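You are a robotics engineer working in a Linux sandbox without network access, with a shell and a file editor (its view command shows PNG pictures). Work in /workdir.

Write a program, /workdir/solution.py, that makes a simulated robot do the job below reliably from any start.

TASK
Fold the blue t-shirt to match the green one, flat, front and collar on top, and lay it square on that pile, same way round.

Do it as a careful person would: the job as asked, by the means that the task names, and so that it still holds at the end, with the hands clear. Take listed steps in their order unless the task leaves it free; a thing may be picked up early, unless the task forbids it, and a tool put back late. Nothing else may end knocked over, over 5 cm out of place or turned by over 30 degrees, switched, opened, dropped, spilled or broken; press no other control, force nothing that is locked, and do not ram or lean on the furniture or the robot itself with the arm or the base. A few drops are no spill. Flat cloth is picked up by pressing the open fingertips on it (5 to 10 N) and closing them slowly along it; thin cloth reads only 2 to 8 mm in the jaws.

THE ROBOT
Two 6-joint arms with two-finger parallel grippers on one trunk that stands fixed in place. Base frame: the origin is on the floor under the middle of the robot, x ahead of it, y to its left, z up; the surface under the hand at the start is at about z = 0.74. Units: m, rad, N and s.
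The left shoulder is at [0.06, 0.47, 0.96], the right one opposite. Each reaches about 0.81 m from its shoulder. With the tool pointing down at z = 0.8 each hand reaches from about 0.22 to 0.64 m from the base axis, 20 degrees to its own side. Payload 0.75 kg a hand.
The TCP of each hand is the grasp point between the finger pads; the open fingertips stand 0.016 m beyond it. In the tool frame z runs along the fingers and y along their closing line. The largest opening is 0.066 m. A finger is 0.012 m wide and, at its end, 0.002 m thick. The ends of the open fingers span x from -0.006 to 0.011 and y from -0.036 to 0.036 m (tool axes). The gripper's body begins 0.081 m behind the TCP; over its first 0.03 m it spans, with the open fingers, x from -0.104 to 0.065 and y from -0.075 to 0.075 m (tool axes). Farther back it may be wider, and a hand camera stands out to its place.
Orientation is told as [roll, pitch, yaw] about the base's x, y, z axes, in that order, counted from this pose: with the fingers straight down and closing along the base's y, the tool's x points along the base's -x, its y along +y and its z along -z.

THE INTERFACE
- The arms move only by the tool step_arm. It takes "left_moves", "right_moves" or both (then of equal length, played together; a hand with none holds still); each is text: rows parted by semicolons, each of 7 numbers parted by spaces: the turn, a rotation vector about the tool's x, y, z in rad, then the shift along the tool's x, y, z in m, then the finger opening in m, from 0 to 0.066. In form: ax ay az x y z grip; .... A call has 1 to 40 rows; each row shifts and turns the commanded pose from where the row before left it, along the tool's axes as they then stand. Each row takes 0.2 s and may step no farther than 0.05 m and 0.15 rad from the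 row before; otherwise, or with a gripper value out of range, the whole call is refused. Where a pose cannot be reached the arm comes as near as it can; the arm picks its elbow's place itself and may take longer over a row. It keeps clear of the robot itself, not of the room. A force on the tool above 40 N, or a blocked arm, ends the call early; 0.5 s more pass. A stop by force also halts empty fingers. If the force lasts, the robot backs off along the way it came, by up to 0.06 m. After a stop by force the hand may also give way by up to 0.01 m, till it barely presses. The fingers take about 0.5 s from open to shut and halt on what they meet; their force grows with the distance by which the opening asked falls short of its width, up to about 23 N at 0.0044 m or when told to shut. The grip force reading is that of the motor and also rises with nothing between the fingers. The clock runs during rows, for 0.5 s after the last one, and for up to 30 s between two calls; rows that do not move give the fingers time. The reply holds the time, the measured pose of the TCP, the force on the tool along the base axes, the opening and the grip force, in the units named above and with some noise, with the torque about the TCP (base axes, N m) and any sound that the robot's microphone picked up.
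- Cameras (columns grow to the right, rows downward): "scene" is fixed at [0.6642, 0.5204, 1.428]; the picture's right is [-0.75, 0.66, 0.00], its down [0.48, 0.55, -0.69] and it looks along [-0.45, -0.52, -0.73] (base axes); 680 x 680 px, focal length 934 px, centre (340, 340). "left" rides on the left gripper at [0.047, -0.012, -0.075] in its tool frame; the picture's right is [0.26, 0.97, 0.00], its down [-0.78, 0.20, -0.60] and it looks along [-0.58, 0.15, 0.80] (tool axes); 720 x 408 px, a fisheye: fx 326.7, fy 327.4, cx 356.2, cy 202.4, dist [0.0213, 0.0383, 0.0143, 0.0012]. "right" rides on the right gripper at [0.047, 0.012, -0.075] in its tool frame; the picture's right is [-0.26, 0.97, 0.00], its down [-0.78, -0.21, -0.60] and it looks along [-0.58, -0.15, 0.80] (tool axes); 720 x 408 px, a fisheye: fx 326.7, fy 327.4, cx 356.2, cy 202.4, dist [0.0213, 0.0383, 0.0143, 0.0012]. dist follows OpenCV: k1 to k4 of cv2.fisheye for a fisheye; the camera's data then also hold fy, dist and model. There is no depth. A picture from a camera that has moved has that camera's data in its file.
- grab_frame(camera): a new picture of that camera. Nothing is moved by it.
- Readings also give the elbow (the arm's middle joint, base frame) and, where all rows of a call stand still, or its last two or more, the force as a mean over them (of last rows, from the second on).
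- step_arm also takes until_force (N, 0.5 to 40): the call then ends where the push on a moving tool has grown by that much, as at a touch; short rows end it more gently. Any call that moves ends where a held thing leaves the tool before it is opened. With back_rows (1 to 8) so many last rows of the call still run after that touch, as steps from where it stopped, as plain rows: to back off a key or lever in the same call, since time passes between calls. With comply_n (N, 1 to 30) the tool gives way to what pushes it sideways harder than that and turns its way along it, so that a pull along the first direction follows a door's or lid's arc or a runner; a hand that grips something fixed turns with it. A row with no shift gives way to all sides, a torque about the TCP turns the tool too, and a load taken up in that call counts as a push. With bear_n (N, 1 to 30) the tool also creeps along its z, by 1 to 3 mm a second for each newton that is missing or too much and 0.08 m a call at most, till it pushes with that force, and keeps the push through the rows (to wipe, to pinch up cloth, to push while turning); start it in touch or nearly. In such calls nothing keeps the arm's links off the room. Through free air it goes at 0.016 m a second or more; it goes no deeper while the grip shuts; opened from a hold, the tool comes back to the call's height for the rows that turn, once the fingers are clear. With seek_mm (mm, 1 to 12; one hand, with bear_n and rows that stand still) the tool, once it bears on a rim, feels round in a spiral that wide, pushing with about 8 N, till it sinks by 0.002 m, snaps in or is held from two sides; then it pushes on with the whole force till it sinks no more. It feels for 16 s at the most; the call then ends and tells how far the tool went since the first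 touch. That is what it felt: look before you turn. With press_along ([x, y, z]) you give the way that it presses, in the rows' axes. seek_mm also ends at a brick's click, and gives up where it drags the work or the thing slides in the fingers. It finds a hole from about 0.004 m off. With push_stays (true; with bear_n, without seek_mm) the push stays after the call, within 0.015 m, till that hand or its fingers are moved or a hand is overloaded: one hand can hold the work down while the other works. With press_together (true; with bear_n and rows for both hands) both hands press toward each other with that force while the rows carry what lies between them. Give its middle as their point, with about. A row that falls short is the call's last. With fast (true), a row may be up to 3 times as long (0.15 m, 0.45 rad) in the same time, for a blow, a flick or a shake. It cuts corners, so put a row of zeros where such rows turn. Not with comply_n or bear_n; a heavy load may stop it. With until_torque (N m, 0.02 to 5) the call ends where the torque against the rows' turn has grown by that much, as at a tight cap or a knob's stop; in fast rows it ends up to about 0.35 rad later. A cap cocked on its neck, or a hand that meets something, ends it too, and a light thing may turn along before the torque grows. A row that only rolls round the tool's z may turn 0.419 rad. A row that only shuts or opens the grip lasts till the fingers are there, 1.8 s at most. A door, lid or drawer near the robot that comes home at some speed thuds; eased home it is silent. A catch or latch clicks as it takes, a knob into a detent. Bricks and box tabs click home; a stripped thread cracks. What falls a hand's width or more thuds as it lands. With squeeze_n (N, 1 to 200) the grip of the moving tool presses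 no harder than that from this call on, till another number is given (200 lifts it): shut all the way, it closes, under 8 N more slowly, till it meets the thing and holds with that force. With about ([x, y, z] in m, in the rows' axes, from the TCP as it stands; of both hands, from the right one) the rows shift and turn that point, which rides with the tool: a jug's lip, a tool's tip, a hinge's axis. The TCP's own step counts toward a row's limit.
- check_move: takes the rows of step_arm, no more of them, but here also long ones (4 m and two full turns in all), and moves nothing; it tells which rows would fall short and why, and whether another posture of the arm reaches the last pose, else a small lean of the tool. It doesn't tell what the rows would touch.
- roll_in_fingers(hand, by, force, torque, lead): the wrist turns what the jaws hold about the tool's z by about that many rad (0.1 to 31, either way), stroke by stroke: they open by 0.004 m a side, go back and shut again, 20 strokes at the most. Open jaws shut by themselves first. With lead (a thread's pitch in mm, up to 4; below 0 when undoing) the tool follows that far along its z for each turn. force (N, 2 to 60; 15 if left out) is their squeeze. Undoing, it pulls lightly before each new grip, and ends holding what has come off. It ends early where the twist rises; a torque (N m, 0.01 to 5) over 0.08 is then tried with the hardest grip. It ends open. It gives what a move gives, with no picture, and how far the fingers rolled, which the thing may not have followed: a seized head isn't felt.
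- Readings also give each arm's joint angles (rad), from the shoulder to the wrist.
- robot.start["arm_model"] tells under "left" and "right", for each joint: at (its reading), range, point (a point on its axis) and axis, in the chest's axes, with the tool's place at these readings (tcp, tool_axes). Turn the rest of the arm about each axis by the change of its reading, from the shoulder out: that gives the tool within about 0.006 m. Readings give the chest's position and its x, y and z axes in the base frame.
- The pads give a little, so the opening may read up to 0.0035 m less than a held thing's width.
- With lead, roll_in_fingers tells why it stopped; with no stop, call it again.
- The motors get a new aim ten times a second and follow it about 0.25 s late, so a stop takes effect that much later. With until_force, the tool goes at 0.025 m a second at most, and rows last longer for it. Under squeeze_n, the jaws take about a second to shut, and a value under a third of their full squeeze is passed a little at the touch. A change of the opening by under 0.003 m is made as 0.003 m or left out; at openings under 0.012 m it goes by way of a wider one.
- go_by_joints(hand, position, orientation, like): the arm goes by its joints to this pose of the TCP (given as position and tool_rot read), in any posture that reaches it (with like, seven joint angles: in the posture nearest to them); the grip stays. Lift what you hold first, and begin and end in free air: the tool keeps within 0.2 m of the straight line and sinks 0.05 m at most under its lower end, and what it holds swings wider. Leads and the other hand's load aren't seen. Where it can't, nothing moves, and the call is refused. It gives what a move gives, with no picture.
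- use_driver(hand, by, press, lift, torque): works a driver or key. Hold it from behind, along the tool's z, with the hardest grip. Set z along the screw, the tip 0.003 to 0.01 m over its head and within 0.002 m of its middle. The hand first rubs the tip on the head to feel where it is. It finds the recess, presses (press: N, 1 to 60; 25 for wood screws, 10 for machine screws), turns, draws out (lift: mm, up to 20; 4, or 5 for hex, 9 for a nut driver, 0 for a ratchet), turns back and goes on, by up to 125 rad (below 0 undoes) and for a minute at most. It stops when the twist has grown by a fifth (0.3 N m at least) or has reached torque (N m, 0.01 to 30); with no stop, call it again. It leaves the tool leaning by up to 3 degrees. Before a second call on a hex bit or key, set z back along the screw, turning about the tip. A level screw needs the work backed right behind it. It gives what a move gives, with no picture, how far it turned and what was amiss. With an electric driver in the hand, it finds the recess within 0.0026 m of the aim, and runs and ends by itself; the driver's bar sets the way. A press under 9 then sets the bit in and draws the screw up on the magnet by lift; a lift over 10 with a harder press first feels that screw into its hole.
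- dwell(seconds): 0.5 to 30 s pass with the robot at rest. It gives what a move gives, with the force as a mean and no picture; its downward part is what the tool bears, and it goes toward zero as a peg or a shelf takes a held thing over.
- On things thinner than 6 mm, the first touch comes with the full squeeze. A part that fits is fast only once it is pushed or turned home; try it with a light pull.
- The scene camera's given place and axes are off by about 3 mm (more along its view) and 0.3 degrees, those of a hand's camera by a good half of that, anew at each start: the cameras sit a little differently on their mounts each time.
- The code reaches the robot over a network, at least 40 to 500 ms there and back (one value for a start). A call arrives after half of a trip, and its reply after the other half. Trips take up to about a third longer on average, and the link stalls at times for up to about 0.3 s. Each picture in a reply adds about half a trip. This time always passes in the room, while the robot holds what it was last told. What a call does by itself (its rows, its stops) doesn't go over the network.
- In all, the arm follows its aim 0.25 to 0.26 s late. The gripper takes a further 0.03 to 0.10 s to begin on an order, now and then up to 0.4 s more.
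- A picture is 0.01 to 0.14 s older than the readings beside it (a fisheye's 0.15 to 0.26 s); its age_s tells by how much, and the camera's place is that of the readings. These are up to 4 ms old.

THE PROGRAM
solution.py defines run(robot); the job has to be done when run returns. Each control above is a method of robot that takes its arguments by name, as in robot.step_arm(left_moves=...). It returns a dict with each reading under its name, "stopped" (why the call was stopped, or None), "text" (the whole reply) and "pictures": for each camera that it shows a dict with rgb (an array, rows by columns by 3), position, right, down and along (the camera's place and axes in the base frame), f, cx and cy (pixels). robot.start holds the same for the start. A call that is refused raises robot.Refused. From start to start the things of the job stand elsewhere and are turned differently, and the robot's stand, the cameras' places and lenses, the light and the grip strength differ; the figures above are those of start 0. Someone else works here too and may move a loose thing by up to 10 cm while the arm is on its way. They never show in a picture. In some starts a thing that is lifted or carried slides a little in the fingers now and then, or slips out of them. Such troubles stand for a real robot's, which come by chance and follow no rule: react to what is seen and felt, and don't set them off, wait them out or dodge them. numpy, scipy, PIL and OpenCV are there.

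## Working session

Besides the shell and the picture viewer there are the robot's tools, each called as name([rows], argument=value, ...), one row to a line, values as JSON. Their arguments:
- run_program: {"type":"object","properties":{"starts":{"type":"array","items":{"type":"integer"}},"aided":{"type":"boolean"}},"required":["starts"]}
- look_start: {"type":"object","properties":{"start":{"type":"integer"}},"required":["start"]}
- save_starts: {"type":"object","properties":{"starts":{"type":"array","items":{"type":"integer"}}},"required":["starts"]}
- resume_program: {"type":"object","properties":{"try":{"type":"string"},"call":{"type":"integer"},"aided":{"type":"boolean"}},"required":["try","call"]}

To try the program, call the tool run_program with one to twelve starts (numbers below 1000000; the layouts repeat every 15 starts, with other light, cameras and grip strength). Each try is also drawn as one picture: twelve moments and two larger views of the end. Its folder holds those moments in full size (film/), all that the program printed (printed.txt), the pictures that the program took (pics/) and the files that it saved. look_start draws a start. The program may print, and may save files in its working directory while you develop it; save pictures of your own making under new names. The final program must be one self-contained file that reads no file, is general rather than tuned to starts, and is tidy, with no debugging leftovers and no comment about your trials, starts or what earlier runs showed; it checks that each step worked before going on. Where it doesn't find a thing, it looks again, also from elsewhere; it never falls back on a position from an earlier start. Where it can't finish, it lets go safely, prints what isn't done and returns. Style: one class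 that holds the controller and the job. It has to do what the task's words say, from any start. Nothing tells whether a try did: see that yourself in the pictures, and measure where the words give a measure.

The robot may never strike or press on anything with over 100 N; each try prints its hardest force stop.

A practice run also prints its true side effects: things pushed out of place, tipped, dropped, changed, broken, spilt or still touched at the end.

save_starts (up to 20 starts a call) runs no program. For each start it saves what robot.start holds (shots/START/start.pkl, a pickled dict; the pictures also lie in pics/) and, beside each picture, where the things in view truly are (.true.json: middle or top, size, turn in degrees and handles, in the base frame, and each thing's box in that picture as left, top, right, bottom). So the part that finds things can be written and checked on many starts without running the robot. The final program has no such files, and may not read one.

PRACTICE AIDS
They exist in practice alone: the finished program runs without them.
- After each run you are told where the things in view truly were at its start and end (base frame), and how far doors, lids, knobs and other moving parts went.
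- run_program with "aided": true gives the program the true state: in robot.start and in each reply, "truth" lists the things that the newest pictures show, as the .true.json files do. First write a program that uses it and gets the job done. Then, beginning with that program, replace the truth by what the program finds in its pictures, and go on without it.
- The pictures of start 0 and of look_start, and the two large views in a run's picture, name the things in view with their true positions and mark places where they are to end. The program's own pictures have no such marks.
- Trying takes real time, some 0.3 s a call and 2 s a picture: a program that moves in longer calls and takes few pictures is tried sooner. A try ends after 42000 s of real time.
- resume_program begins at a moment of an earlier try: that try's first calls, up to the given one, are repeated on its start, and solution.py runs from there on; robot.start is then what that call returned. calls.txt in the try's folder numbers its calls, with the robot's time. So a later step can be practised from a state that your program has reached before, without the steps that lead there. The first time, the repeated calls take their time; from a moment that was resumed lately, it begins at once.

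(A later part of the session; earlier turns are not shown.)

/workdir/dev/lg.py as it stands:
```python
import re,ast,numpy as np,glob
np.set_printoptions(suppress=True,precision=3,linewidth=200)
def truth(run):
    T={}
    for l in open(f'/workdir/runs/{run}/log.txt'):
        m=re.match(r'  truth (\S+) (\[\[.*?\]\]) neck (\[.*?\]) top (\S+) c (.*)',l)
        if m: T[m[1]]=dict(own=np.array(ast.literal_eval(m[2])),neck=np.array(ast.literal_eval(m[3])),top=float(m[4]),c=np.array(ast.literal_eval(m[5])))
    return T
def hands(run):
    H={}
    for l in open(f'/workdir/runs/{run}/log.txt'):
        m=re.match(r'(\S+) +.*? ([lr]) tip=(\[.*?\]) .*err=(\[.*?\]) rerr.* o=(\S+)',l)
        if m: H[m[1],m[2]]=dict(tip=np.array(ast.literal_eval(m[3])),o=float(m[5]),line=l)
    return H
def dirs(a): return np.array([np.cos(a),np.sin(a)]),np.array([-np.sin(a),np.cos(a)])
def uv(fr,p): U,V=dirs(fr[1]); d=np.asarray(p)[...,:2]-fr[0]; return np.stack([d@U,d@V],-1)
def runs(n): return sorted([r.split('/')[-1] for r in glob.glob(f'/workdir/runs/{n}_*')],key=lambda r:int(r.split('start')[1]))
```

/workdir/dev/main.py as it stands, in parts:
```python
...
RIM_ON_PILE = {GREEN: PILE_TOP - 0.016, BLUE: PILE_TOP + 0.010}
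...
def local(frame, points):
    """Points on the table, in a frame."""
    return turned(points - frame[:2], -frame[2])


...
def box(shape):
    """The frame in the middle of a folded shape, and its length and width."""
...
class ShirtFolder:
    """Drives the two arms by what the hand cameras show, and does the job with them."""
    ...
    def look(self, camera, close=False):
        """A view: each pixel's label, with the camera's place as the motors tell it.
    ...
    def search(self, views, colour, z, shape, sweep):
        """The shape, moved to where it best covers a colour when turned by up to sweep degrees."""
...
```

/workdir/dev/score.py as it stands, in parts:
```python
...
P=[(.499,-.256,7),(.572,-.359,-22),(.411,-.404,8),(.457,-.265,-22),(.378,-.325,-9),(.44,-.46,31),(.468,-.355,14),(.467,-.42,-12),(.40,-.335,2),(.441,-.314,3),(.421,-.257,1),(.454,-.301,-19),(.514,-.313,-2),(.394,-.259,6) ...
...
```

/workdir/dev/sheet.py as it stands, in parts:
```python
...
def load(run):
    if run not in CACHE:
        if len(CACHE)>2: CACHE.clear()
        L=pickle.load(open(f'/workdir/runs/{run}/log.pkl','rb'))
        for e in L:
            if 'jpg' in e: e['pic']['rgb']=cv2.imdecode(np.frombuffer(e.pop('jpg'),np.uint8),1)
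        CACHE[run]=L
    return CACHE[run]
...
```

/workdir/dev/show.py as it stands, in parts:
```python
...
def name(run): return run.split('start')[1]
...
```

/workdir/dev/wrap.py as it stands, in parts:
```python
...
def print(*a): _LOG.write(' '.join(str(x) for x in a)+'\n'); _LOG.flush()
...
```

View /tmp/a.png

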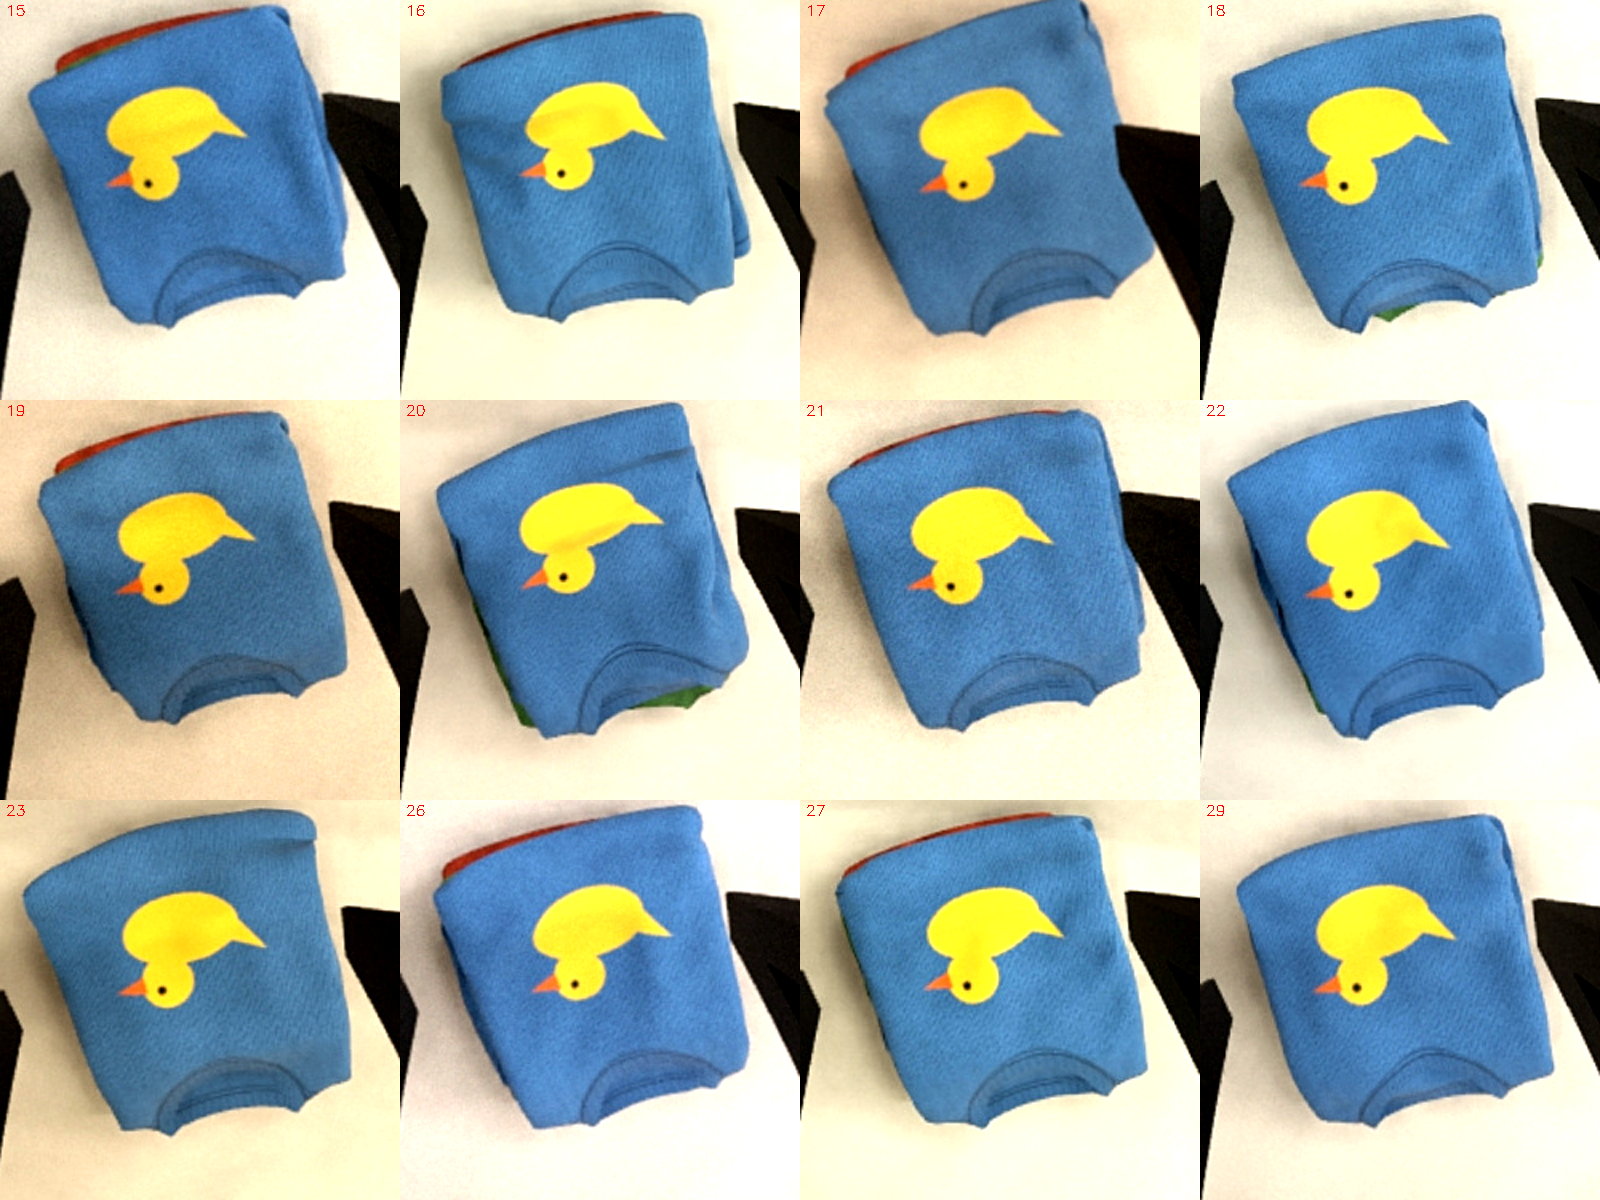

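```bash
cd /workdir/runs; grep -H "^SHORT" 01[2-9]_*/log.txt 020_*/log.txt | grep -v "out of reach" | cut -c1-260 | head -40; echo; grep -l -i "left the\|slip\|no longer" */log.txt */printed.txt 2>/dev/null | head -30; cd /workdir/dev; cat hang.py | head -30
```

```text
015_start0/log.txt:SHORT H 81 ['stopped in row 1 (left hand): the force on the tool passed its limit at 40 N (the readings are from after the stop); the commanded pose is now the measured one']
016_start0/log.txt:SHORT H 81 ['stopped in row 1 (left hand): the force on the tool passed its limit at 40 N (the readings are from after the stop); the commanded pose is now the measured one']
016_start25/log.txt:SHORT T 160 ['stopped in row 5 (right hand): the held thing left the tool; the commanded pose is now the measured one']
017_start1/log.txt:SHORT T 163 ['stopped in row 7 (left hand): the force on the tool passed its limit at 41 N (the readings are from after the stop); the commanded pose is now the measured one']
017_start11/log.txt:SHORT pre 49 ['stopped in row 3 (right hand): the force on the tool passed its limit at 40 N (the readings are from after the stop); the commanded pose is now the measured one']
017_start9/log.txt:SHORT T 132 ['stopped in row 1 (left hand): the force on the tool passed its limit at 74 N (the readings are from after the stop); the commanded pose is now the measured one']
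017_start9/log.txt:SHORT T 141 ['stopped in row 1 (left hand): the force on the tool passed its limit at 77 N (the readings are from after the stop); the commanded pose is now the measured one']
017_start9/log.txt:SHORT T 147 ['stopped in row 8 (left hand): the force on the tool passed its limit at 54 N (the readings are from after the stop); the commanded pose is now the measured one']
018_start0/log.txt:SHORT H 81 ['stopped in row 1 (left hand): the force on the tool passed its limit at 40 N (the readings are from after the stop); the commanded pose is now the measured one']
018_start11/log.txt:SHORT pre 49 ['stopped in row 4 (right hand): the force on the tool passed its limit at 40 N (the readings are from after the stop); the commanded pose is now the measured one']

007_start11/log.txt
016_start25/log.txt
import re,ast,sys,numpy as np
from lg import runs
for n in sys.argv[1:]:
  for r in runs(n):
    L=open(f'/workdir/runs/{r}/log.txt').read().split('\n'); prev=''; o=[]; tips={}
    for l in L:
        m=re.match(r'  (T\w+) .* ([lr]) tip=(\[.*?\]) .* o=(\S+)',l)
        if m: prev=m[1]; tips[m[2]]=np.array(ast.literal_eval(m[3]))
        m=re.match(r'  truth T (\[\[.*?\]\]) neck (\[.*?\]) top (\S+) c (.*)',l)
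        if m and len(tips)==2 and prev in('Tpress','Theld'):
            own,neck=np.array(ast.literal_eval(m[1])),np.array(ast.literal_eval(m[2])); a,b=tips['l'],tips['r']; e=(a-b)/np.linalg.norm(a-b); f=np.cross(e,[0,0,1])
            d=lambda p:'(%d,%d,%d)'%tuple(np.array([(p-neck)@f,(p-neck)@e,p[2]-neck[2]])*1000)
            o.append(f'{prev[1:]} {d(own[0])}{d(own[1])}'+(f' sl{d(own[2])}{d(own[3])}' if len(o)in(0,2) else ''))
    print(r[9:],' | '.join(o[:4]))
```

```bash
cd /workdir/dev; export PYTHONPATH=.:$PYTHONPATH; python3 flap.py 020; python3 hang.py 020; cat hemv.py; python3 hemv.py 020
```

```text
15 [-1 [ 78 100]] R [- 8 91 96] [1 [80 89]] L [4 83 86 13 96 96] gap 54 Hshut 60 Hdown 70 fitH 78 fitT 135
16 [-1 [77 99]] R [- 8 82 81] [1 [83 95]] L [5 82 100 12 88 86] gap 42 Hshut 63 Hdown 87 fitH 93 fitT 98
17 [-1 [ 78 100]] R [- 4 77 95] [1 [86 89]] L [4 77 90 18 88 96] gap 61 Hshut 66 Hdown 60 fitH 76 fitT 172
18 [-1 [ 78 100]] R [- 6 89 96] [1 [81 89]] L [6 76 87 7 92 100] gap 36 Hshut 42 Hdown 56 fitH 62 fitT 108
19 [-1 [77 99]] R [- 9 82 91] [1 [82 89]] L [7 72 92 15 92 96] gap 39 Hshut 56 Hdown 73 fitH 80 fitT 141
20 [1 [ 78 100]] L [7 82 89 -] [-1 [84 92]] R [7 82 82 10 88 94] gap 49 Hshut 47 Hdown 64 fitH 67 fitT 98
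21 [-1 [ 78 100]] R [- 8 78 97] [1 [86 88]] L [7 76 94 12 81 101] gap 36 Hshut 32 Hdown 55 fitH 52 fitT 102
22 [-1 [ 79 101]] R [- 5 85 91] [1 [84 93]] L [8 81 77 9 86 96] gap 75 Hshut 78 Hdown 84 fitH 88 fitT 119
23 [-1 [ 80 102]] R [- 8 68 100] [1 [93 89]] L [7 83 99 5 78 101] gap 47 Hshut 51 Hdown 56 fitH 72 fitT 110
26 [-1 [ 78 100]] R [- 6 86 84] [1 [82 94]] L [4 80 94 7 97 87] gap 54 Hshut 55 Hdown 86 fitH 79 fitT 145
27 [-1 [ 78 100]] R [- 8 90 81] [1 [81 97]] L [5 81 101 9 94 84] gap 50 Hshut 56 Hdown 85 fitH 96 fitT 129
29 [-1 [ 79 101]] R [- 8 87 95] [1 [82 90]] L [6 61 97 14 102 95] gap 37 Hshut 44 Hdown 63 fitH 62 fitT 119
15 press (-3,38,3)(-5,-40,3) sl(90,44,9)(93,-37,6) | held (-12,63,9)(-7,-40,4) | held (-19,76,2)(-2,-35,8) sl(-15,45,84)(7,-31,91) | held (-27,82,13)(-22,-49,1)
16 press (-7,27,3)(2,-67,0) sl(73,54,11)(92,-51,8) | held (-27,48,6)(-26,-47,14) | held (-27,47,4)(-27,-41,15) sl(-22,51,80)(-5,-47,88) | held (-2,49,21)(-10,-40,29)
17 press (14,34,4)(1,-40,3) sl(97,48,9)(76,-46,7) | held (-33,64,26)(-24,-56,14) | held (-25,71,26)(-23,-57,11) sl(-18,44,85)(9,-43,81) | held (-27,77,37)(-18,-68,25)
18 press (5,31,3)(0,-29,3) sl(88,48,17)(83,-34,8) | held (-20,42,15)(-13,-33,7) | held (-24,45,13)(-10,-33,9) sl(-21,42,94)(4,-37,84) | held (-28,58,25)(-15,-40,20)
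19 press (3,26,3)(7,-51,4) sl(82,53,14)(91,-41,5) | press (1,29,3)(12,-50,4) | held (-20,44,13)(-26,-59,13) sl(-15,49,87)(-1,-45,83) | held (-23,55,5)(-21,-46,20)
20 press (6,20,7)(10,-44,4) sl(91,58,9)(79,-59,12) | held (-34,8,17)(-25,-65,-1) | held (-31,13,17)(-19,-60,3) sl(-23,49,90)(-10,-65,79) | held (-23,19,30)(0,-66,25)
21 press (28,23,4)(6,-21,2) sl(81,45,13)(84,-30,5) | held (-31,54,29)(-23,-22,19) | held (-27,56,30)(-20,-26,20) sl(-20,49,77)(0,-27,88) | held (-41,64,37)(-20,-24,31)
22 press (13,40,5)(7,-47,5) sl(95,64,15)(81,-47,7) | held (-21,61,25)(-22,-36,22) | held (-24,67,23)(-22,-35,22) sl(-19,66,87)(3,-28,69) | held (-17,59,43)(-21,-41,39)
23 press (22,21,3)(29,-53,6) sl(85,43,13)(83,-36,6) | held (-18,41,30)(-17,-46,30) | held (-24,46,26)(-21,-42,34) sl(-17,45,83)(-1,-35,84) | held (-26,58,49)(-36,-41,44)
26 press (4,21,2)(3,-58,4) sl(92,27,16)(90,-58,9) | held (-27,33,18)(-13,-86,7) | held (-28,32,16)(-10,-84,10) sl(-18,19,73)(13,-67,93) | held (-21,42,37)(4,-84,27)
27 press (-1,25,3)(13,-66,3) sl(77,44,12)(98,-37,6) | held (-34,49,13)(-26,-67,22) | held (-32,50,12)(-25,-66,24) sl(-18,36,69)(-5,-36,94) | held (-15,48,21)(-8,-65,38)
29 press (5,33,3)(4,-29,4) sl(77,44,11)(81,-39,5) | held (-13,44,11)(-27,-56,7) | held (-12,46,13)(-25,-65,5) sl(-11,34,63)(0,-40,86) | held (-3,52,22)(-12,-67,38)
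import sys
from show import *
from lg import runs
ims=[]
for r in runs(sys.argv[1]):
    L=load(r)
    for c in ('left','right'):
        e=[e for e in L if e['tag']=='H' and 'corner' in e and e['cam']==c]
        if not e: continue
        e=e[0]; P=M.outline(e['corner']['shape']); m=(P[0]+P[-1])/2
        R,C=cam(e); im=bright(ortho(e['pic'],0.748,(m[0]-0.025,m[0]+0.125),(m[1]-0.105,m[1]+0.105),0.00055,R,C))
        ims.append(label(im,f'{name(r)} {c}'))
tile(ims,4)
```

View /tmp/a.png

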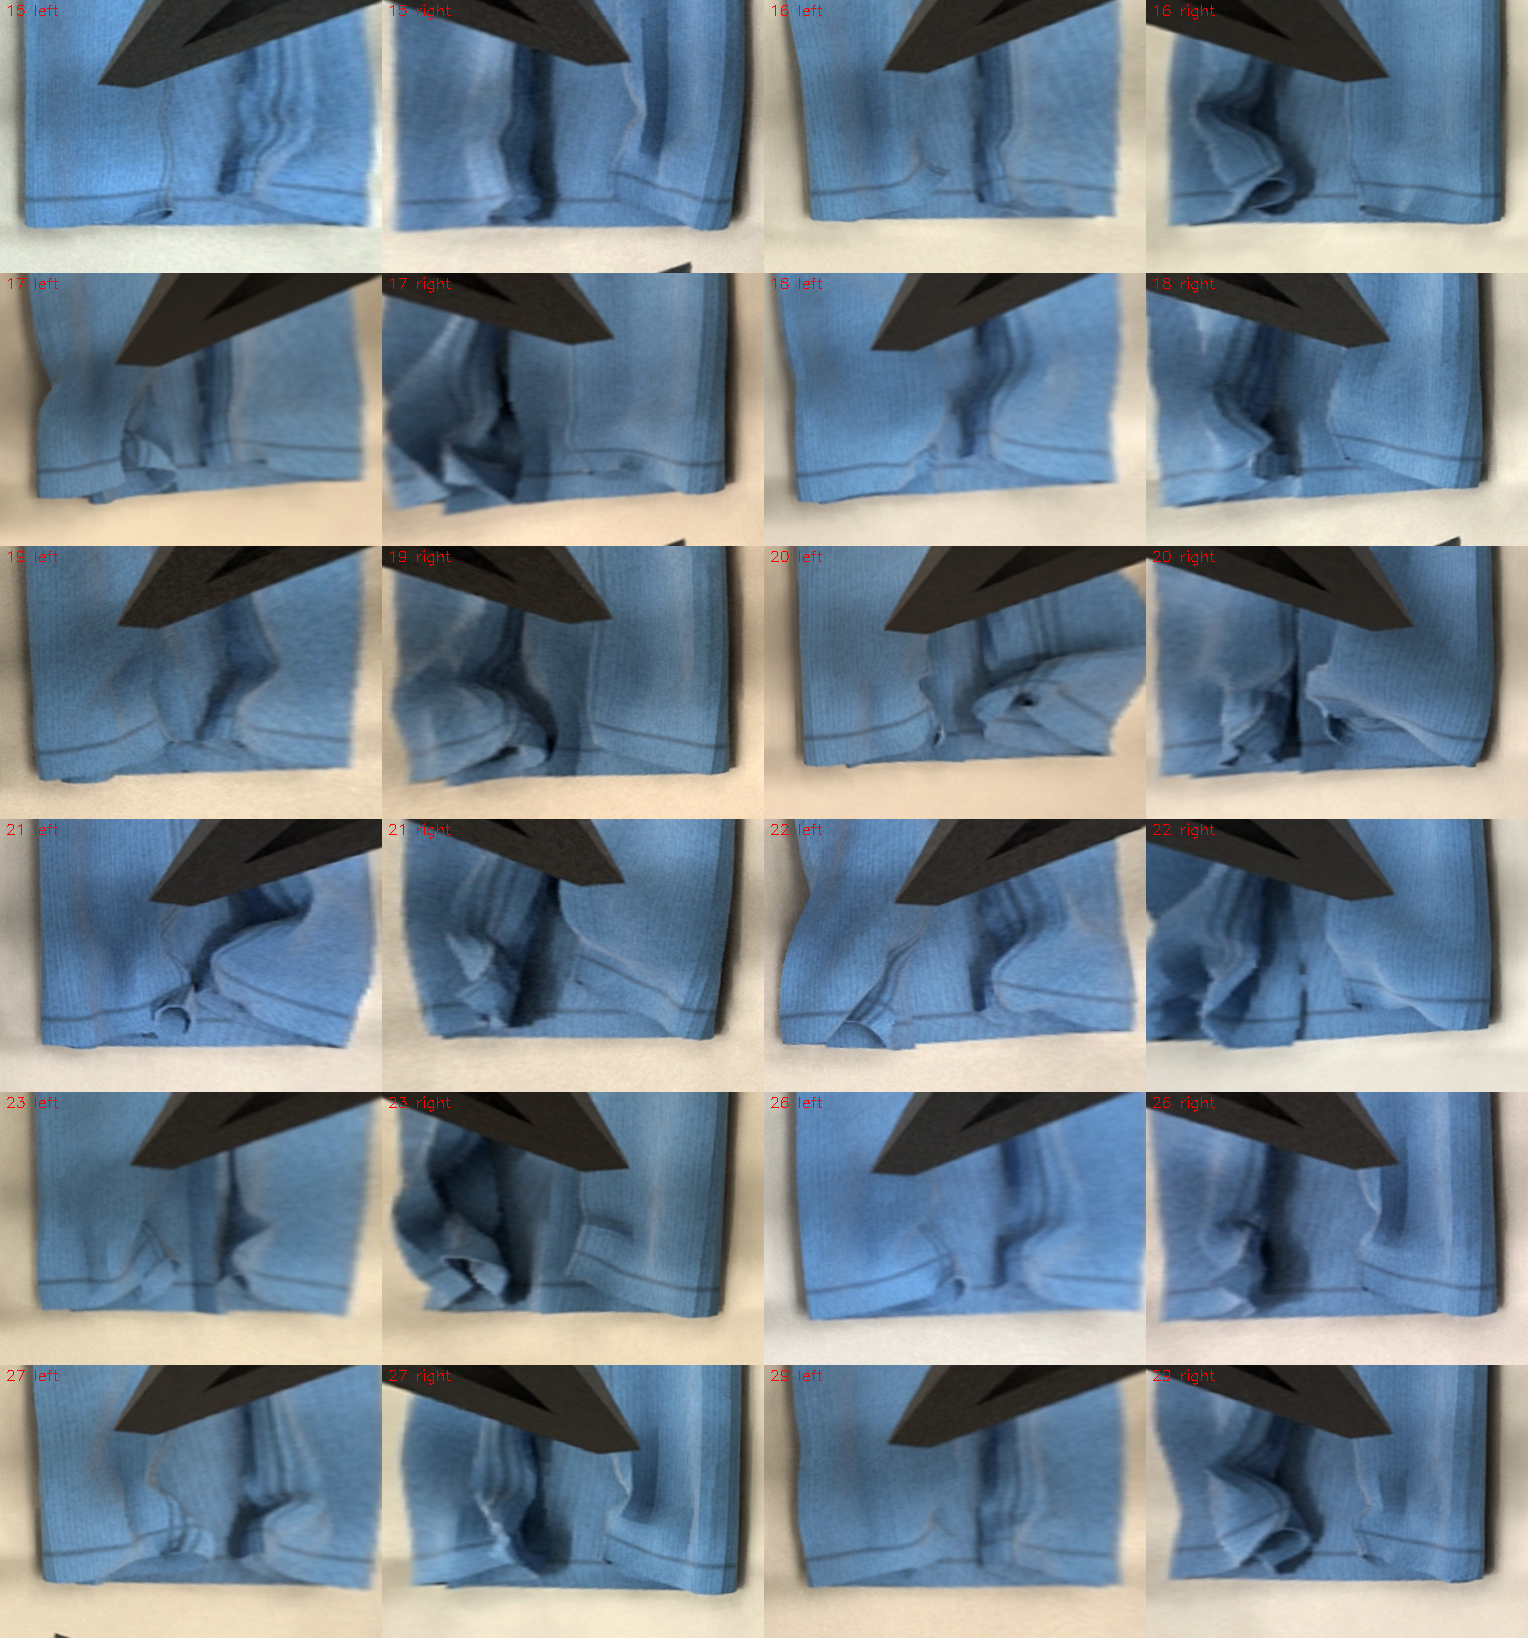

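```bash
cd /workdir/dev; export PYTHONPATH=.:$PYTHONPATH; cat > reg.py <<'EOF'
import re,sys,ast,numpy as np
from lg import runs
import main as M
rows=[]
for n in sys.argv[1:]:
  for r in runs(n):
    L=open(f'/workdir/runs/{r}/log.txt').read().split('\n'); S={}; sh={}
    for i,l in enumerate(L):
        m=re.match(r'  (Tshut|Tdown|Tpress) .* ([lr]) tip=(\[.*?\]) .*err=(\[.*?\]) F=(\[.*?\]) o=(\S+)',l)
        if m: S[m[1],m[2]]=(np.array(ast.literal_eval(m[3])),np.array(ast.literal_eval(m[4])),float(m[6]),ast.literal_eval(m[5]))
        m=re.match(r'FIT T blue \d (\S+) .*box=(\[.*?\]) (\S+) (\[.*?\])',l)
        if m:
            t=re.match(r'  truth \S+ (\[\[.*?\]\]) neck (\[.*?\]) top (\S+) c (.*)',L[i+1]); neck,cc=(np.array(ast.literal_eval(t[j])) for j in(2,4)); g=ast.literal_eval(L[i+2][7:])['green']
            fr=np.r_[g[0],np.radians(g[1])]; c=M.local(fr,cc[:,:2])*1000; near=c[np.argsort(c[:,0])[:2]]; near=near[np.argsort(-near[:,1])]; far=c[np.argsort(c[:,0])[2:]]; nk=M.local(fr,neck[:2])*1000
            fit=M.local(fr,np.array(ast.literal_eval(m[2])))*1000; pf=M.local(fr,pile)*1000
            hl,hr=(M.local(fr,S['Tdown',h][0][:2])*1000 for h in 'lr')
            rows.append([int(n),int(r.split('start')[1]),S['Tshut','l'][2]*1000,S['Tshut','r'][2]*1000,S['Tshut','l'][1][0],S['Tshut','r'][1][0],*hl,*hr,near[0,0]-hl[0],near[1,0]-hr[0],near[0,1]-hl[1],near[1,1]-hr[1],nk[0]-(hl[0]+hr[0])/2,nk[1],near[:,1].mean(),far[:,1].mean(),*fit,float(m[3])-g[1],*pf,pa-g[1]])
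        m=re.match(r'FIT \S+ green .*box=(\[.*?\]) (\S+) (\[.*?\])',l)
        if m: pile=np.array(ast.literal_eval(m[1])); pa=float(m[2])
R=np.array(rows); np.set_printoptions(suppress=True,linewidth=220,precision=1)
print('run start ol or el er | hl hr | dul dur dvl dvr | necku neckv nearv farv | fit u v a | pilefit u v a'); print(R.round(1))
for n in set(R[:,0]): print(n,R[R[:,0]==n].mean(0),'\n',R[R[:,0]==n].std(0))
o=np.r_[R[:,2],R[:,3]]; d=np.r_[R[:,10],R[:,11]]; ok=o>4; b=np.polyfit(o[ok],d[ok],1); print('corner',b,d[ok].std(),(d-np.polyval(b,o))[ok].std())
o=R[:,2:4].mean(1); ok=R[:,2:4].min(1)>4; b=np.polyfit(o[ok],R[ok,14],1); print('neck',b,R[ok,14].std(),(R[:,14]-np.polyval(b,o))[ok].std())
EOF
python3 reg.py 018 020; grep -h "FIT cal green" ../runs/0{16,17,18,19,20}_*/log.txt | grep -o "\[0\.2[0-9]*, 0\.1[0-9]*\] t" | sort | uniq -c | awk '{printf "%s %s%s ; ",$1,$2,$3}'
```

```text
3 [0.217,0.175] ; 1 [0.218,0.175] ; 2 [0.219,0.177] ; 2 [0.22,0.177] ; 1 [0.22,0.178] ; 1 [0.22,0.179] ; 2 [0.221,0.175] ; 2 [0.221,0.176] ; 3 [0.221,0.177] ; 6 [0.221,0.178] ; 4 [0.221,0.179] ; 2 [0.221,0.18] ; 1 [0.222,0.176] ; 8 [0.222,0.178] ; 4 [0.222,0.18] ; 2 [0.223,0.178] ; 9 [0.223,0.179] ; 3 [0.223,0.18] ; 2 [0.224,0.179] ; 2 [0.224,0.181] ; Traceback (most recent call last):
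  File "/workdir/dev/reg.py", line 13, in <module>
    t=re.match(r'  truth \S+ (\[\[.*?\]\]) neck (\[.*?\]) top (\S+) c (.*)',L[i+1]); neck,cc=(np.array(ast.literal_eval(t[j])) for j in(2,4)); g=ast.literal_eval(L[i+2][7:])['green']
                                                                                                                                                 ~~~~~~~~~~~~~~~~^^^^^^^^^^^^
    node_or_string = parse(node_or_string.lstrip(" \t"), mode='eval')
    return compile(source, filename, mode, flags,
                   _feature_version=feature_version, optimize=optimize)
  File "<unknown>", line 1
    T left [-4. -9.]
      ^^^^
SyntaxError: invalid syntax
```

```bash
cd /workdir/dev; export PYTHONPATH=.:$PYTHONPATH; sed -i "s/^        if m:\$/        if m and L[i+2].startswith('  pile'):/" reg.py; python3 reg.py 018 020; grep -h "FIT T" ../runs/018_start13/log.txt | cut -c1-200
```

```text
run start ol or el er | hl hr | dul dur dvl dvr | necku neckv nearv farv | fit u v a | pilefit u v a
[[  18.     0.     7.7    3.2    6.     2.   -77.4   90.   -87.3  -78.7  -20.7  -19.2   12.3    1.6  202.3  -11.8   12.6   -6.1    5.8    2.7   -3.9   11.2    0.1   -2.4]
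 [  18.     1.     5.5    6.5    1.     3.   -96.9   58.2  -94.9  -66.4  -11.3  -10.9   20.4  -24.9  203.3    6.1   -6.3   16.2   -9.2    4.1    6.8   -5.1   -2.8    0.9]
 [  18.     2.     2.6    5.9    7.     5.   -78.8   61.2  -75.   -65.9  -15.4  -26.4   25.4  -20.3  189.   -20.8    0.2   15.    10.8    3.     2.2    7.7   -2.5    0.3]
 [  18.     3.     6.2    5.8    5.     0.   -84.9   56.9  -88.1  -71.2  -18.3  -22.1   32.2  -14.8  192.5  -12.6    1.6   -2.9    2.9  -14.1   -2.8    4.4  -10.4    0.3]
 [  18.     5.     5.8    5.5    2.     3.   -87.3   58.4  -88.4  -73.2  -14.4  -13.6   27.6  -11.   194.4    9.1    0.9   -0.7    1.3    0.6    2.7    2.6   -7.3    0.9]
 [  18.     6.     5.6    5.9    3.     3.   -87.2   71.4  -99.4  -63.4  -33.8  -25.8   -3.7  -17.9  191.9   12.1   -6.8   16.4  -10.8    2.4    3.5    2.8    2.2    1. ]
 [  18.     7.     6.7    2.2    6.     1.   -80.3   91.4 -100.7  -69.9   -7.4    2.2   25.1   -4.5  217.3   39.7   21.1   22.8    2.8   12.1    4.     1.8    5.8   -1.3]
 [  18.     9.     6.4    6.2    4.     1.   -82.3   58.8  -81.4  -60.7  -28.4  -25.7   30.2  -21.7  183.1   29.2    3.3    6.8    0.9    6.3    1.6    8.    -1.8    0.5]
 [  18.    10.     5.1    6.     4.     2.   -79.4   58.3  -88.2  -67.9  -11.6   -8.    22.7  -23.7  197.2   -6.    -5.3    3.9    9.3  -12.1   -1.5    2.9   -6.5    0.1]
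 [  18.    11.     6.1    7.2    1.     1.   -83.1   47.2  -85.1  -64.9  -33.4  -22.4   26.1  -14.4  197.7    3.9   -2.9   13.5    9.2   -3.9    3.3    8.7  -10.2    0.3]
 [  18.    13.     5.6    6.     4.     3.   -90.2   65.4  -78.5  -63.2  -26.6  -27.    15.3  -18.2  180.7   24.1   -0.3   14.6   -3.     5.7    5.9    2.9   -0.6    1.3]
 [  18.    14.     5.8    6.4    4.     4.   -94.3   66.1  -87.9  -67.1  -24.5  -12.2    6.5  -27.4  200.6   22.4  -10.9   15.9   -1.8    0.8    4.6   -0.9    0.4    1.2]
 [  20.    15.     5.     5.8    6.     1.   -87.6   68.2  -82.2  -63.7  -21.   -21.4   15.7  -25.4  193.    -5.5   -2.6    2.5    5.1   -0.7    3.     3.8   -1.3    1.6]
 [  20.    16.     4.4    6.7    5.     0.   -90.7   74.3  -87.   -61.3  -16.   -28.1   21.   -14.5  188.    -5.2    9.7   -4.1   -6.5    9.1   -0.4    0.1    4.5    1.3]
 [  20.    17.     7.2    5.3    3.     4.   -88.7   66.7  -84.7  -61.5  -29.8  -17.9   22.9  -23.5  192.1   19.8    2.3   23.9    1.4    8.9    4.5    5.6   -2.9    1.4]
 [  20.    18.     5.5    6.6    7.     4.   -90.1   63.1  -98.1  -68.   -23.   -26.8   24.5  -20.9  181.8  -19.3   -0.6   -3.1  -16.7   -7.9    0.2   -1.9   -6.8    1.2]
 [  20.    19.     6.7    6.1    7.     3.   -93.7   65.4  -87.4  -58.6  -12.4  -19.9   19.2  -21.3  197.9   -0.4    2.3    8.6   -3.2   -1.7    0.7   -3.3   -3.7    0.5]
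 [  20.    20.     8.8    7.     3.     6.   -87.6   60.6  -93.7  -61.7  -41.3  -24.8   26.8  -15.5  173.5   23.     5.1   18.   -21.     6.6    3.7   -0.1   -3.2    1.8]
 [  20.    21.     6.5    5.7    5.     3.   -91.    72.7  -90.   -63.3  -11.9  -18.8   24.9  -19.1  195.8   -2.7    7.6    7.4   -2.6    8.2    0.5    1.    -0.3    1.4]
 [  20.    22.     8.2    6.1    3.     1.  -103.6   64.7  -96.9  -55.4  -23.5  -21.7   16.   -24.3  200.5    1.4    0.5   15.7  -19.8   12.1    4.5   -6.4    2.8    1.8]
 [  20.    23.     6.4    6.7    7.     1.   -91.    85.6  -86.1  -64.1  -22.8  -28.9   11.9  -16.5  188.5    3.9    8.4    9.2   -7.    13.1    1.1    3.4    5.3    1.5]
 [  20.    26.     6.     4.8    7.     6.   -77.7   66.4  -87.2  -63.   -28.5  -15.8   36.8  -15.9  189.7   24.5   12.1   15.1    5.     8.7    1.1    6.8   -1.9    0.8]
 [  20.    27.     6.     5.     2.     3.   -73.3   75.6  -75.3  -64.7  -33.2  -31.7   21.7   -8.3  177.5   18.1   12.2   17.5   10.9   12.8    0.8   15.2    0.1    0.9]
 [  20.    29.     5.6    5.3    4.     3.   -93.5   69.   -99.5  -70.7  -15.6  -14.8   19.6  -14.4  191.2   -2.2    1.8    2.3  -14.4   -5.8   -0.4   -4.7   -3.4    1.7]]
18.0 [ 18.    6.8   5.8   5.6   3.9   2.3 -85.2  65.3 -87.9 -67.7 -20.5 -17.6  20.  -16.4 195.8   8.    0.6   9.6   1.5   0.6   2.2   3.9  -2.8   0.3] 
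 [ 0.   4.5  1.2  1.4  1.8  1.4  6.  12.7  7.4  4.7  8.5  8.7 10.1  8.2  9.4 17.8  8.4  8.8  6.6  7.2  3.2  4.3  4.8  1. ]
20.0 [ 20.   21.1   6.4   5.9   4.9   2.9 -89.   69.4 -89.  -63.  -23.3 -22.6  21.7 -18.3 189.1   4.6   4.9   9.4  -5.7   5.3   1.6   1.6  -0.9   1.3] 
 [ 0.   4.3  1.2  0.7  1.8  1.8  7.3  6.5  6.8  3.8  8.5  5.2  6.1  4.8  7.7 13.1  4.8  8.5 10.   7.   1.7  5.7  3.4  0.4]
corner [-2.7 -5. ] 7.610885280852164 7.262473046083312
neck [ -1.6 200.5] 7.756444659571439 7.697205142456784
FIT T blue 2 0.94 fr=[0.713, 0.066] -186.6 cuts=[232.0, 107.0, 122.0, 234.0, 94.0, 83.0] box=[0.373, 0.091] 177.4 [0.216, 0.203] t=213.8 w=2392 c=142
FIT T blue 2 1.0 fr=[0.053, -0.241] -342.6 cuts=[229.0, 84.0, 89.0, 229.0, 95.0, 104.0] box=[0.379, -0.146] 16.9 [0.221, 0.186] t=257.2 w=3150 c=178
```

```bash
cd /workdir/dev; export PYTHONPATH=.:$PYTHONPATH; cat > pg.py <<'EOF'
import sys
from show import *
from lg import runs
from score import P
class R:
    def grab_frame(s,camera): return {'pictures':{camera:s.e['pic']}}
for r in runs('020')+runs('018'):
    f=M.ShirtFolder.__new__(M.ShirtFolder); f.robot=R(); f.rays={}; f.fingers={}; views=[]; L=load(r)
    for e in L[:9]:
        f.robot.e=e; f.reply=e['last']; f.sent=e['sent']; f.joint_errors=L[9]['err']; views.append(f.look(e['cam']))
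    g=np.r_[0,0,0,M.FOLDED,M.FOLDED]; s=f.search(views,M.GREEN,M.RIM_ON_PILE[M.GREEN],g,40); fr=M.box(s)[0]; k=int(name(r))%15
    print(name(r),np.round((fr[:2]-P[k][:2])*1000),round(np.degrees(fr[2])-P[k][2]),[int((v['labels']==M.GREEN).sum()) for v in views])
EOF
python3 pg.py; sed -n 1,200p fake2.py
```

```text
15 [-2. -4.] -7 [3600, 4262, 4759, 1957, 0, 0, 27935, 0, 17010]
16 [1. 6.] -3 [0, 2836, 0, 1595, 0, 0, 25788, 0, 14497]
17 [  7. -17.] 2 [0, 2679, 0, 844, 0, 0, 14494, 0, 8470]
18 [ 6. -8.] -3 [0, 4042, 3705, 1629, 0, 0, 26758, 0, 15200]
19 [-10.  -4.] -1 [0, 3386, 0, 1706, 0, 0, 12189, 0, 8333]
20 [-1. -6.] 4 [0, 2261, 0, 1997, 3660, 0, 26811, 0, 14278]
21 [  0. -16.] -4 [13683, 3172, 0, 1630, 0, 0, 17483, 0, 12279]
22 [ 1. -9.] 2 [0, 2579, 0, 1493, 0, 0, 20846, 0, 10953]
23 [-3. -5.] -2 [0, 3465, 0, 1452, 0, 0, 14131, 0, 9870]
26 [ 9. -2.] -6 [0, 3539, 0, 1671, 8, 0, 29979, 0, 16591]
27 [13.  3.] 2 [12686, 3472, 208, 1929, 1271, 0, 29476, 0, 16599]
29 [  2. -16.] 5 [0, 2449, 0, 1432, 0, 0, 22107, 0, 10711]
0 [-1. -5.] 3 [6534, 4255, 3760, 1948, 0, 0, 28213, 0, 17032]
1 [ 1. -4.] -3 [11405, 2802, 0, 1624, 0, 0, 27646, 0, 14556]
2 [ 7. -7.] 2 [10315, 2658, 0, 724, 0, 0, 12549, 0, 9079]
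3 [ 6. -8.] -3 [13093, 4027, 3586, 1585, 0, 0, 26745, 0, 15159]
5 [ 9. -6.] 4 [0, 2268, 0, 1928, 2530, 0, 26605, 0, 13878]
6 [ 0. -6.] -4 [0, 3132, 0, 1572, 0, 0, 20807, 0, 12125]
7 [ 1. -9.] 2 [0, 2561, 0, 1469, 0, 0, 20572, 0, 10820]
9 [-4. -6.] -3 [0, 3609, 241, 1557, 0, 0, 24124, 0, 14644]
10 [  6. -13.] -1 [0, 4351, 5918, 1833, 0, 0, 26974, 0, 15480]
11 [ 9. -2.] -6 [0, 3514, 0, 1802, 0, 0, 30332, 0, 16431]
13 [-7. -1.] -6 [6223, 4347, 2334, 1612, 0, 0, 22480, 0, 14135]
14 [-8. -6.] 5 [1320, 2515, 0, 1488, 0, 0, 23423, 0, 10872]
# kinematic stand-in with drawn pictures; the cloth does what the program expects of it, with noise
import sys,importlib,numpy as np,cv2,time
from fake import *
from geo import rays,camR
sys.path.insert(0,'/workdir')
import solution as S
class Fake2(Fake):
    def __init__(s,i):
        super().__init__(i); s.rng=np.random.default_rng(i); T={o['name'].split()[-2]:o for o in s.start['truth']}; s.start.pop('truth')
        c=np.array(T['blue']['own_corners'])[:,:2]; d=c[2]+c[1]-c[3]-c[0]
        s.blue=np.r_[(c[0]+c[1])/2,np.arctan2(d[1],d[0])-np.pi/2,[np.nan]*6]; s.bz=0.742
        P=[(.499,-.256,7),(.572,-.359,-22),(.411,-.404,8),(.457,-.265,-22),(.378,-.325,-9),(.44,-.46,31),(.468,-.355,14),(.467,-.42,-12),(.40,-.335,2),(.441,-.314,3),(.421,-.257,1),(.454,-.301,-19),(.514,-.313,-2),(.394,-.259,6),(.456,-.423,-15)][i%15]
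        g=np.r_[0,0,0,S.FOLDED,S.FOLDED]; s.green=S.carried(g,S.box(g)[0],np.array([P[0],P[1],np.radians(P[2])]))
        s.dq={h:s.rng.normal(size=6)*np.radians([.9,.4,.4,2.5,1.3,3]) for h in s.p}; s.cam={}
        for c,p in s.start['pictures'].items():
            H,W=p['rgb'].shape[:2]; r=rays(p,np.stack(np.meshgrid(np.arange(W),np.arange(H)),-1)).astype(np.float32)
            if c=='scene': s.cam[c]=(r,None,None,None); continue
            m=cv2.morphologyEx((p['rgb'].max(-1)<0.3*np.percentile(p['rgb'],95)).astype(np.uint8),cv2.MORPH_CLOSE,np.ones((9,9)))>0; m[:95]=False
            s.cam[c]=(r,s.R[c].T@(p['position']-s.p[c]),s.R[c].T@camR(p),m)
    def rep(s): s.start['truth']=0; r=super().rep(); s.start.pop('truth'); r['text']=''; return r
    def grab_frame(s,camera):
        s.t+=0.15; r,c0,R0_,m=s.cam[camera]; p=dict(s.start['pictures'][camera]); C,R=p['position'],camR(p)
        if m is not None:
            h=camera; a=s.arm[h]; x0,Q0=a.fk(a.q)[:2]; x1,Q1=a.fk(a.q+s.dq[h])[:2]; Q=Q1@Q0.T@s.R[h]; x=s.p[h]+x1-x0
            C,R=x+Q@c0,Q@R0_; Rr=s.R[h]@R0_; p.update(position=s.p[h]+s.R[h]@c0,right=Rr[:,0],down=Rr[:,1],along=Rr[:,2])
        d=r@R.T.astype(np.float32); im=np.empty(r.shape,np.uint8); im[:]=(200,190,170)
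        for shape,z,col in sorted(((s.green,0.777,(84,115,72)),(s.blue,s.bz,(80,115,145))),key=lambda t:t[1]):
            k=(z-C[2])/np.minimum(d[...,2],-0.01); M=cv2.fillPoly(np.zeros((1200,1800),np.uint8),[np.round((S.outline(shape)[:,::-1]+[0.9,0])*16000).astype(np.int32)],1,shift=4)
            im[cv2.remap(M,((C[1]+d[...,1]*k+0.9)*1000).astype(np.float32),((C[0]+d[...,0]*k)*1000).astype(np.float32),cv2.INTER_NEAREST)>0]=col
        if m is not None: im[m]=(35,33,30)
        p['rgb']=im; s.pic=im; return {'pictures':{camera:p}}
    def noisy(s,sh,k=1):
        m=np.r_[S.outline(sh).mean(0),0]; return S.carried(sh,m,m+s.rng.normal(size=3)*[.006,.006,.04]*k)
    def attach(s,f):
        s.f=f; fb,fp,pp=f.find_blue,f.find_pile,f.push_pile
        def find_blue(z,g,*a,**k):
            if S._TAG[0]!='cal': s.blue=s.noisy(g); s.bz=z
            return fb(z,g,*a,**k)
        def push_pile(fr,size,goal):
            r=pp(fr,size,goal); r2=r+s.rng.normal(size=3)*[.006,.006,.04]; s.green=S.carried(s.green,fr,r2)
            if s.bz>0.78: s.blue=S.carried(s.blue,fr,r2)
            return r
        def find_pile(g,colour=S.GREEN,*a,**k):
            if colour==S.BLUE and s.bz<0.78: s.blue=s.noisy(g); s.bz=0.792
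            return fp(g,colour,*a,**k)
        f.find_blue,f.find_pile,f.push_pile=find_blue,find_pile,push_pile
if __name__=='__main__':
    for i in sys.argv[1:]:
        f=Fake2(int(i)); t=time.time(); S.print('=====',i,{h:np.degrees(d).round(1).tolist() for h,d in f.dq.items()},f.blue[:3],S.box(f.green)[0]); S._TAG[0]='start'; S.run(f); print(i,'time',round(f.t),'cpu',round(time.time()-t))
```

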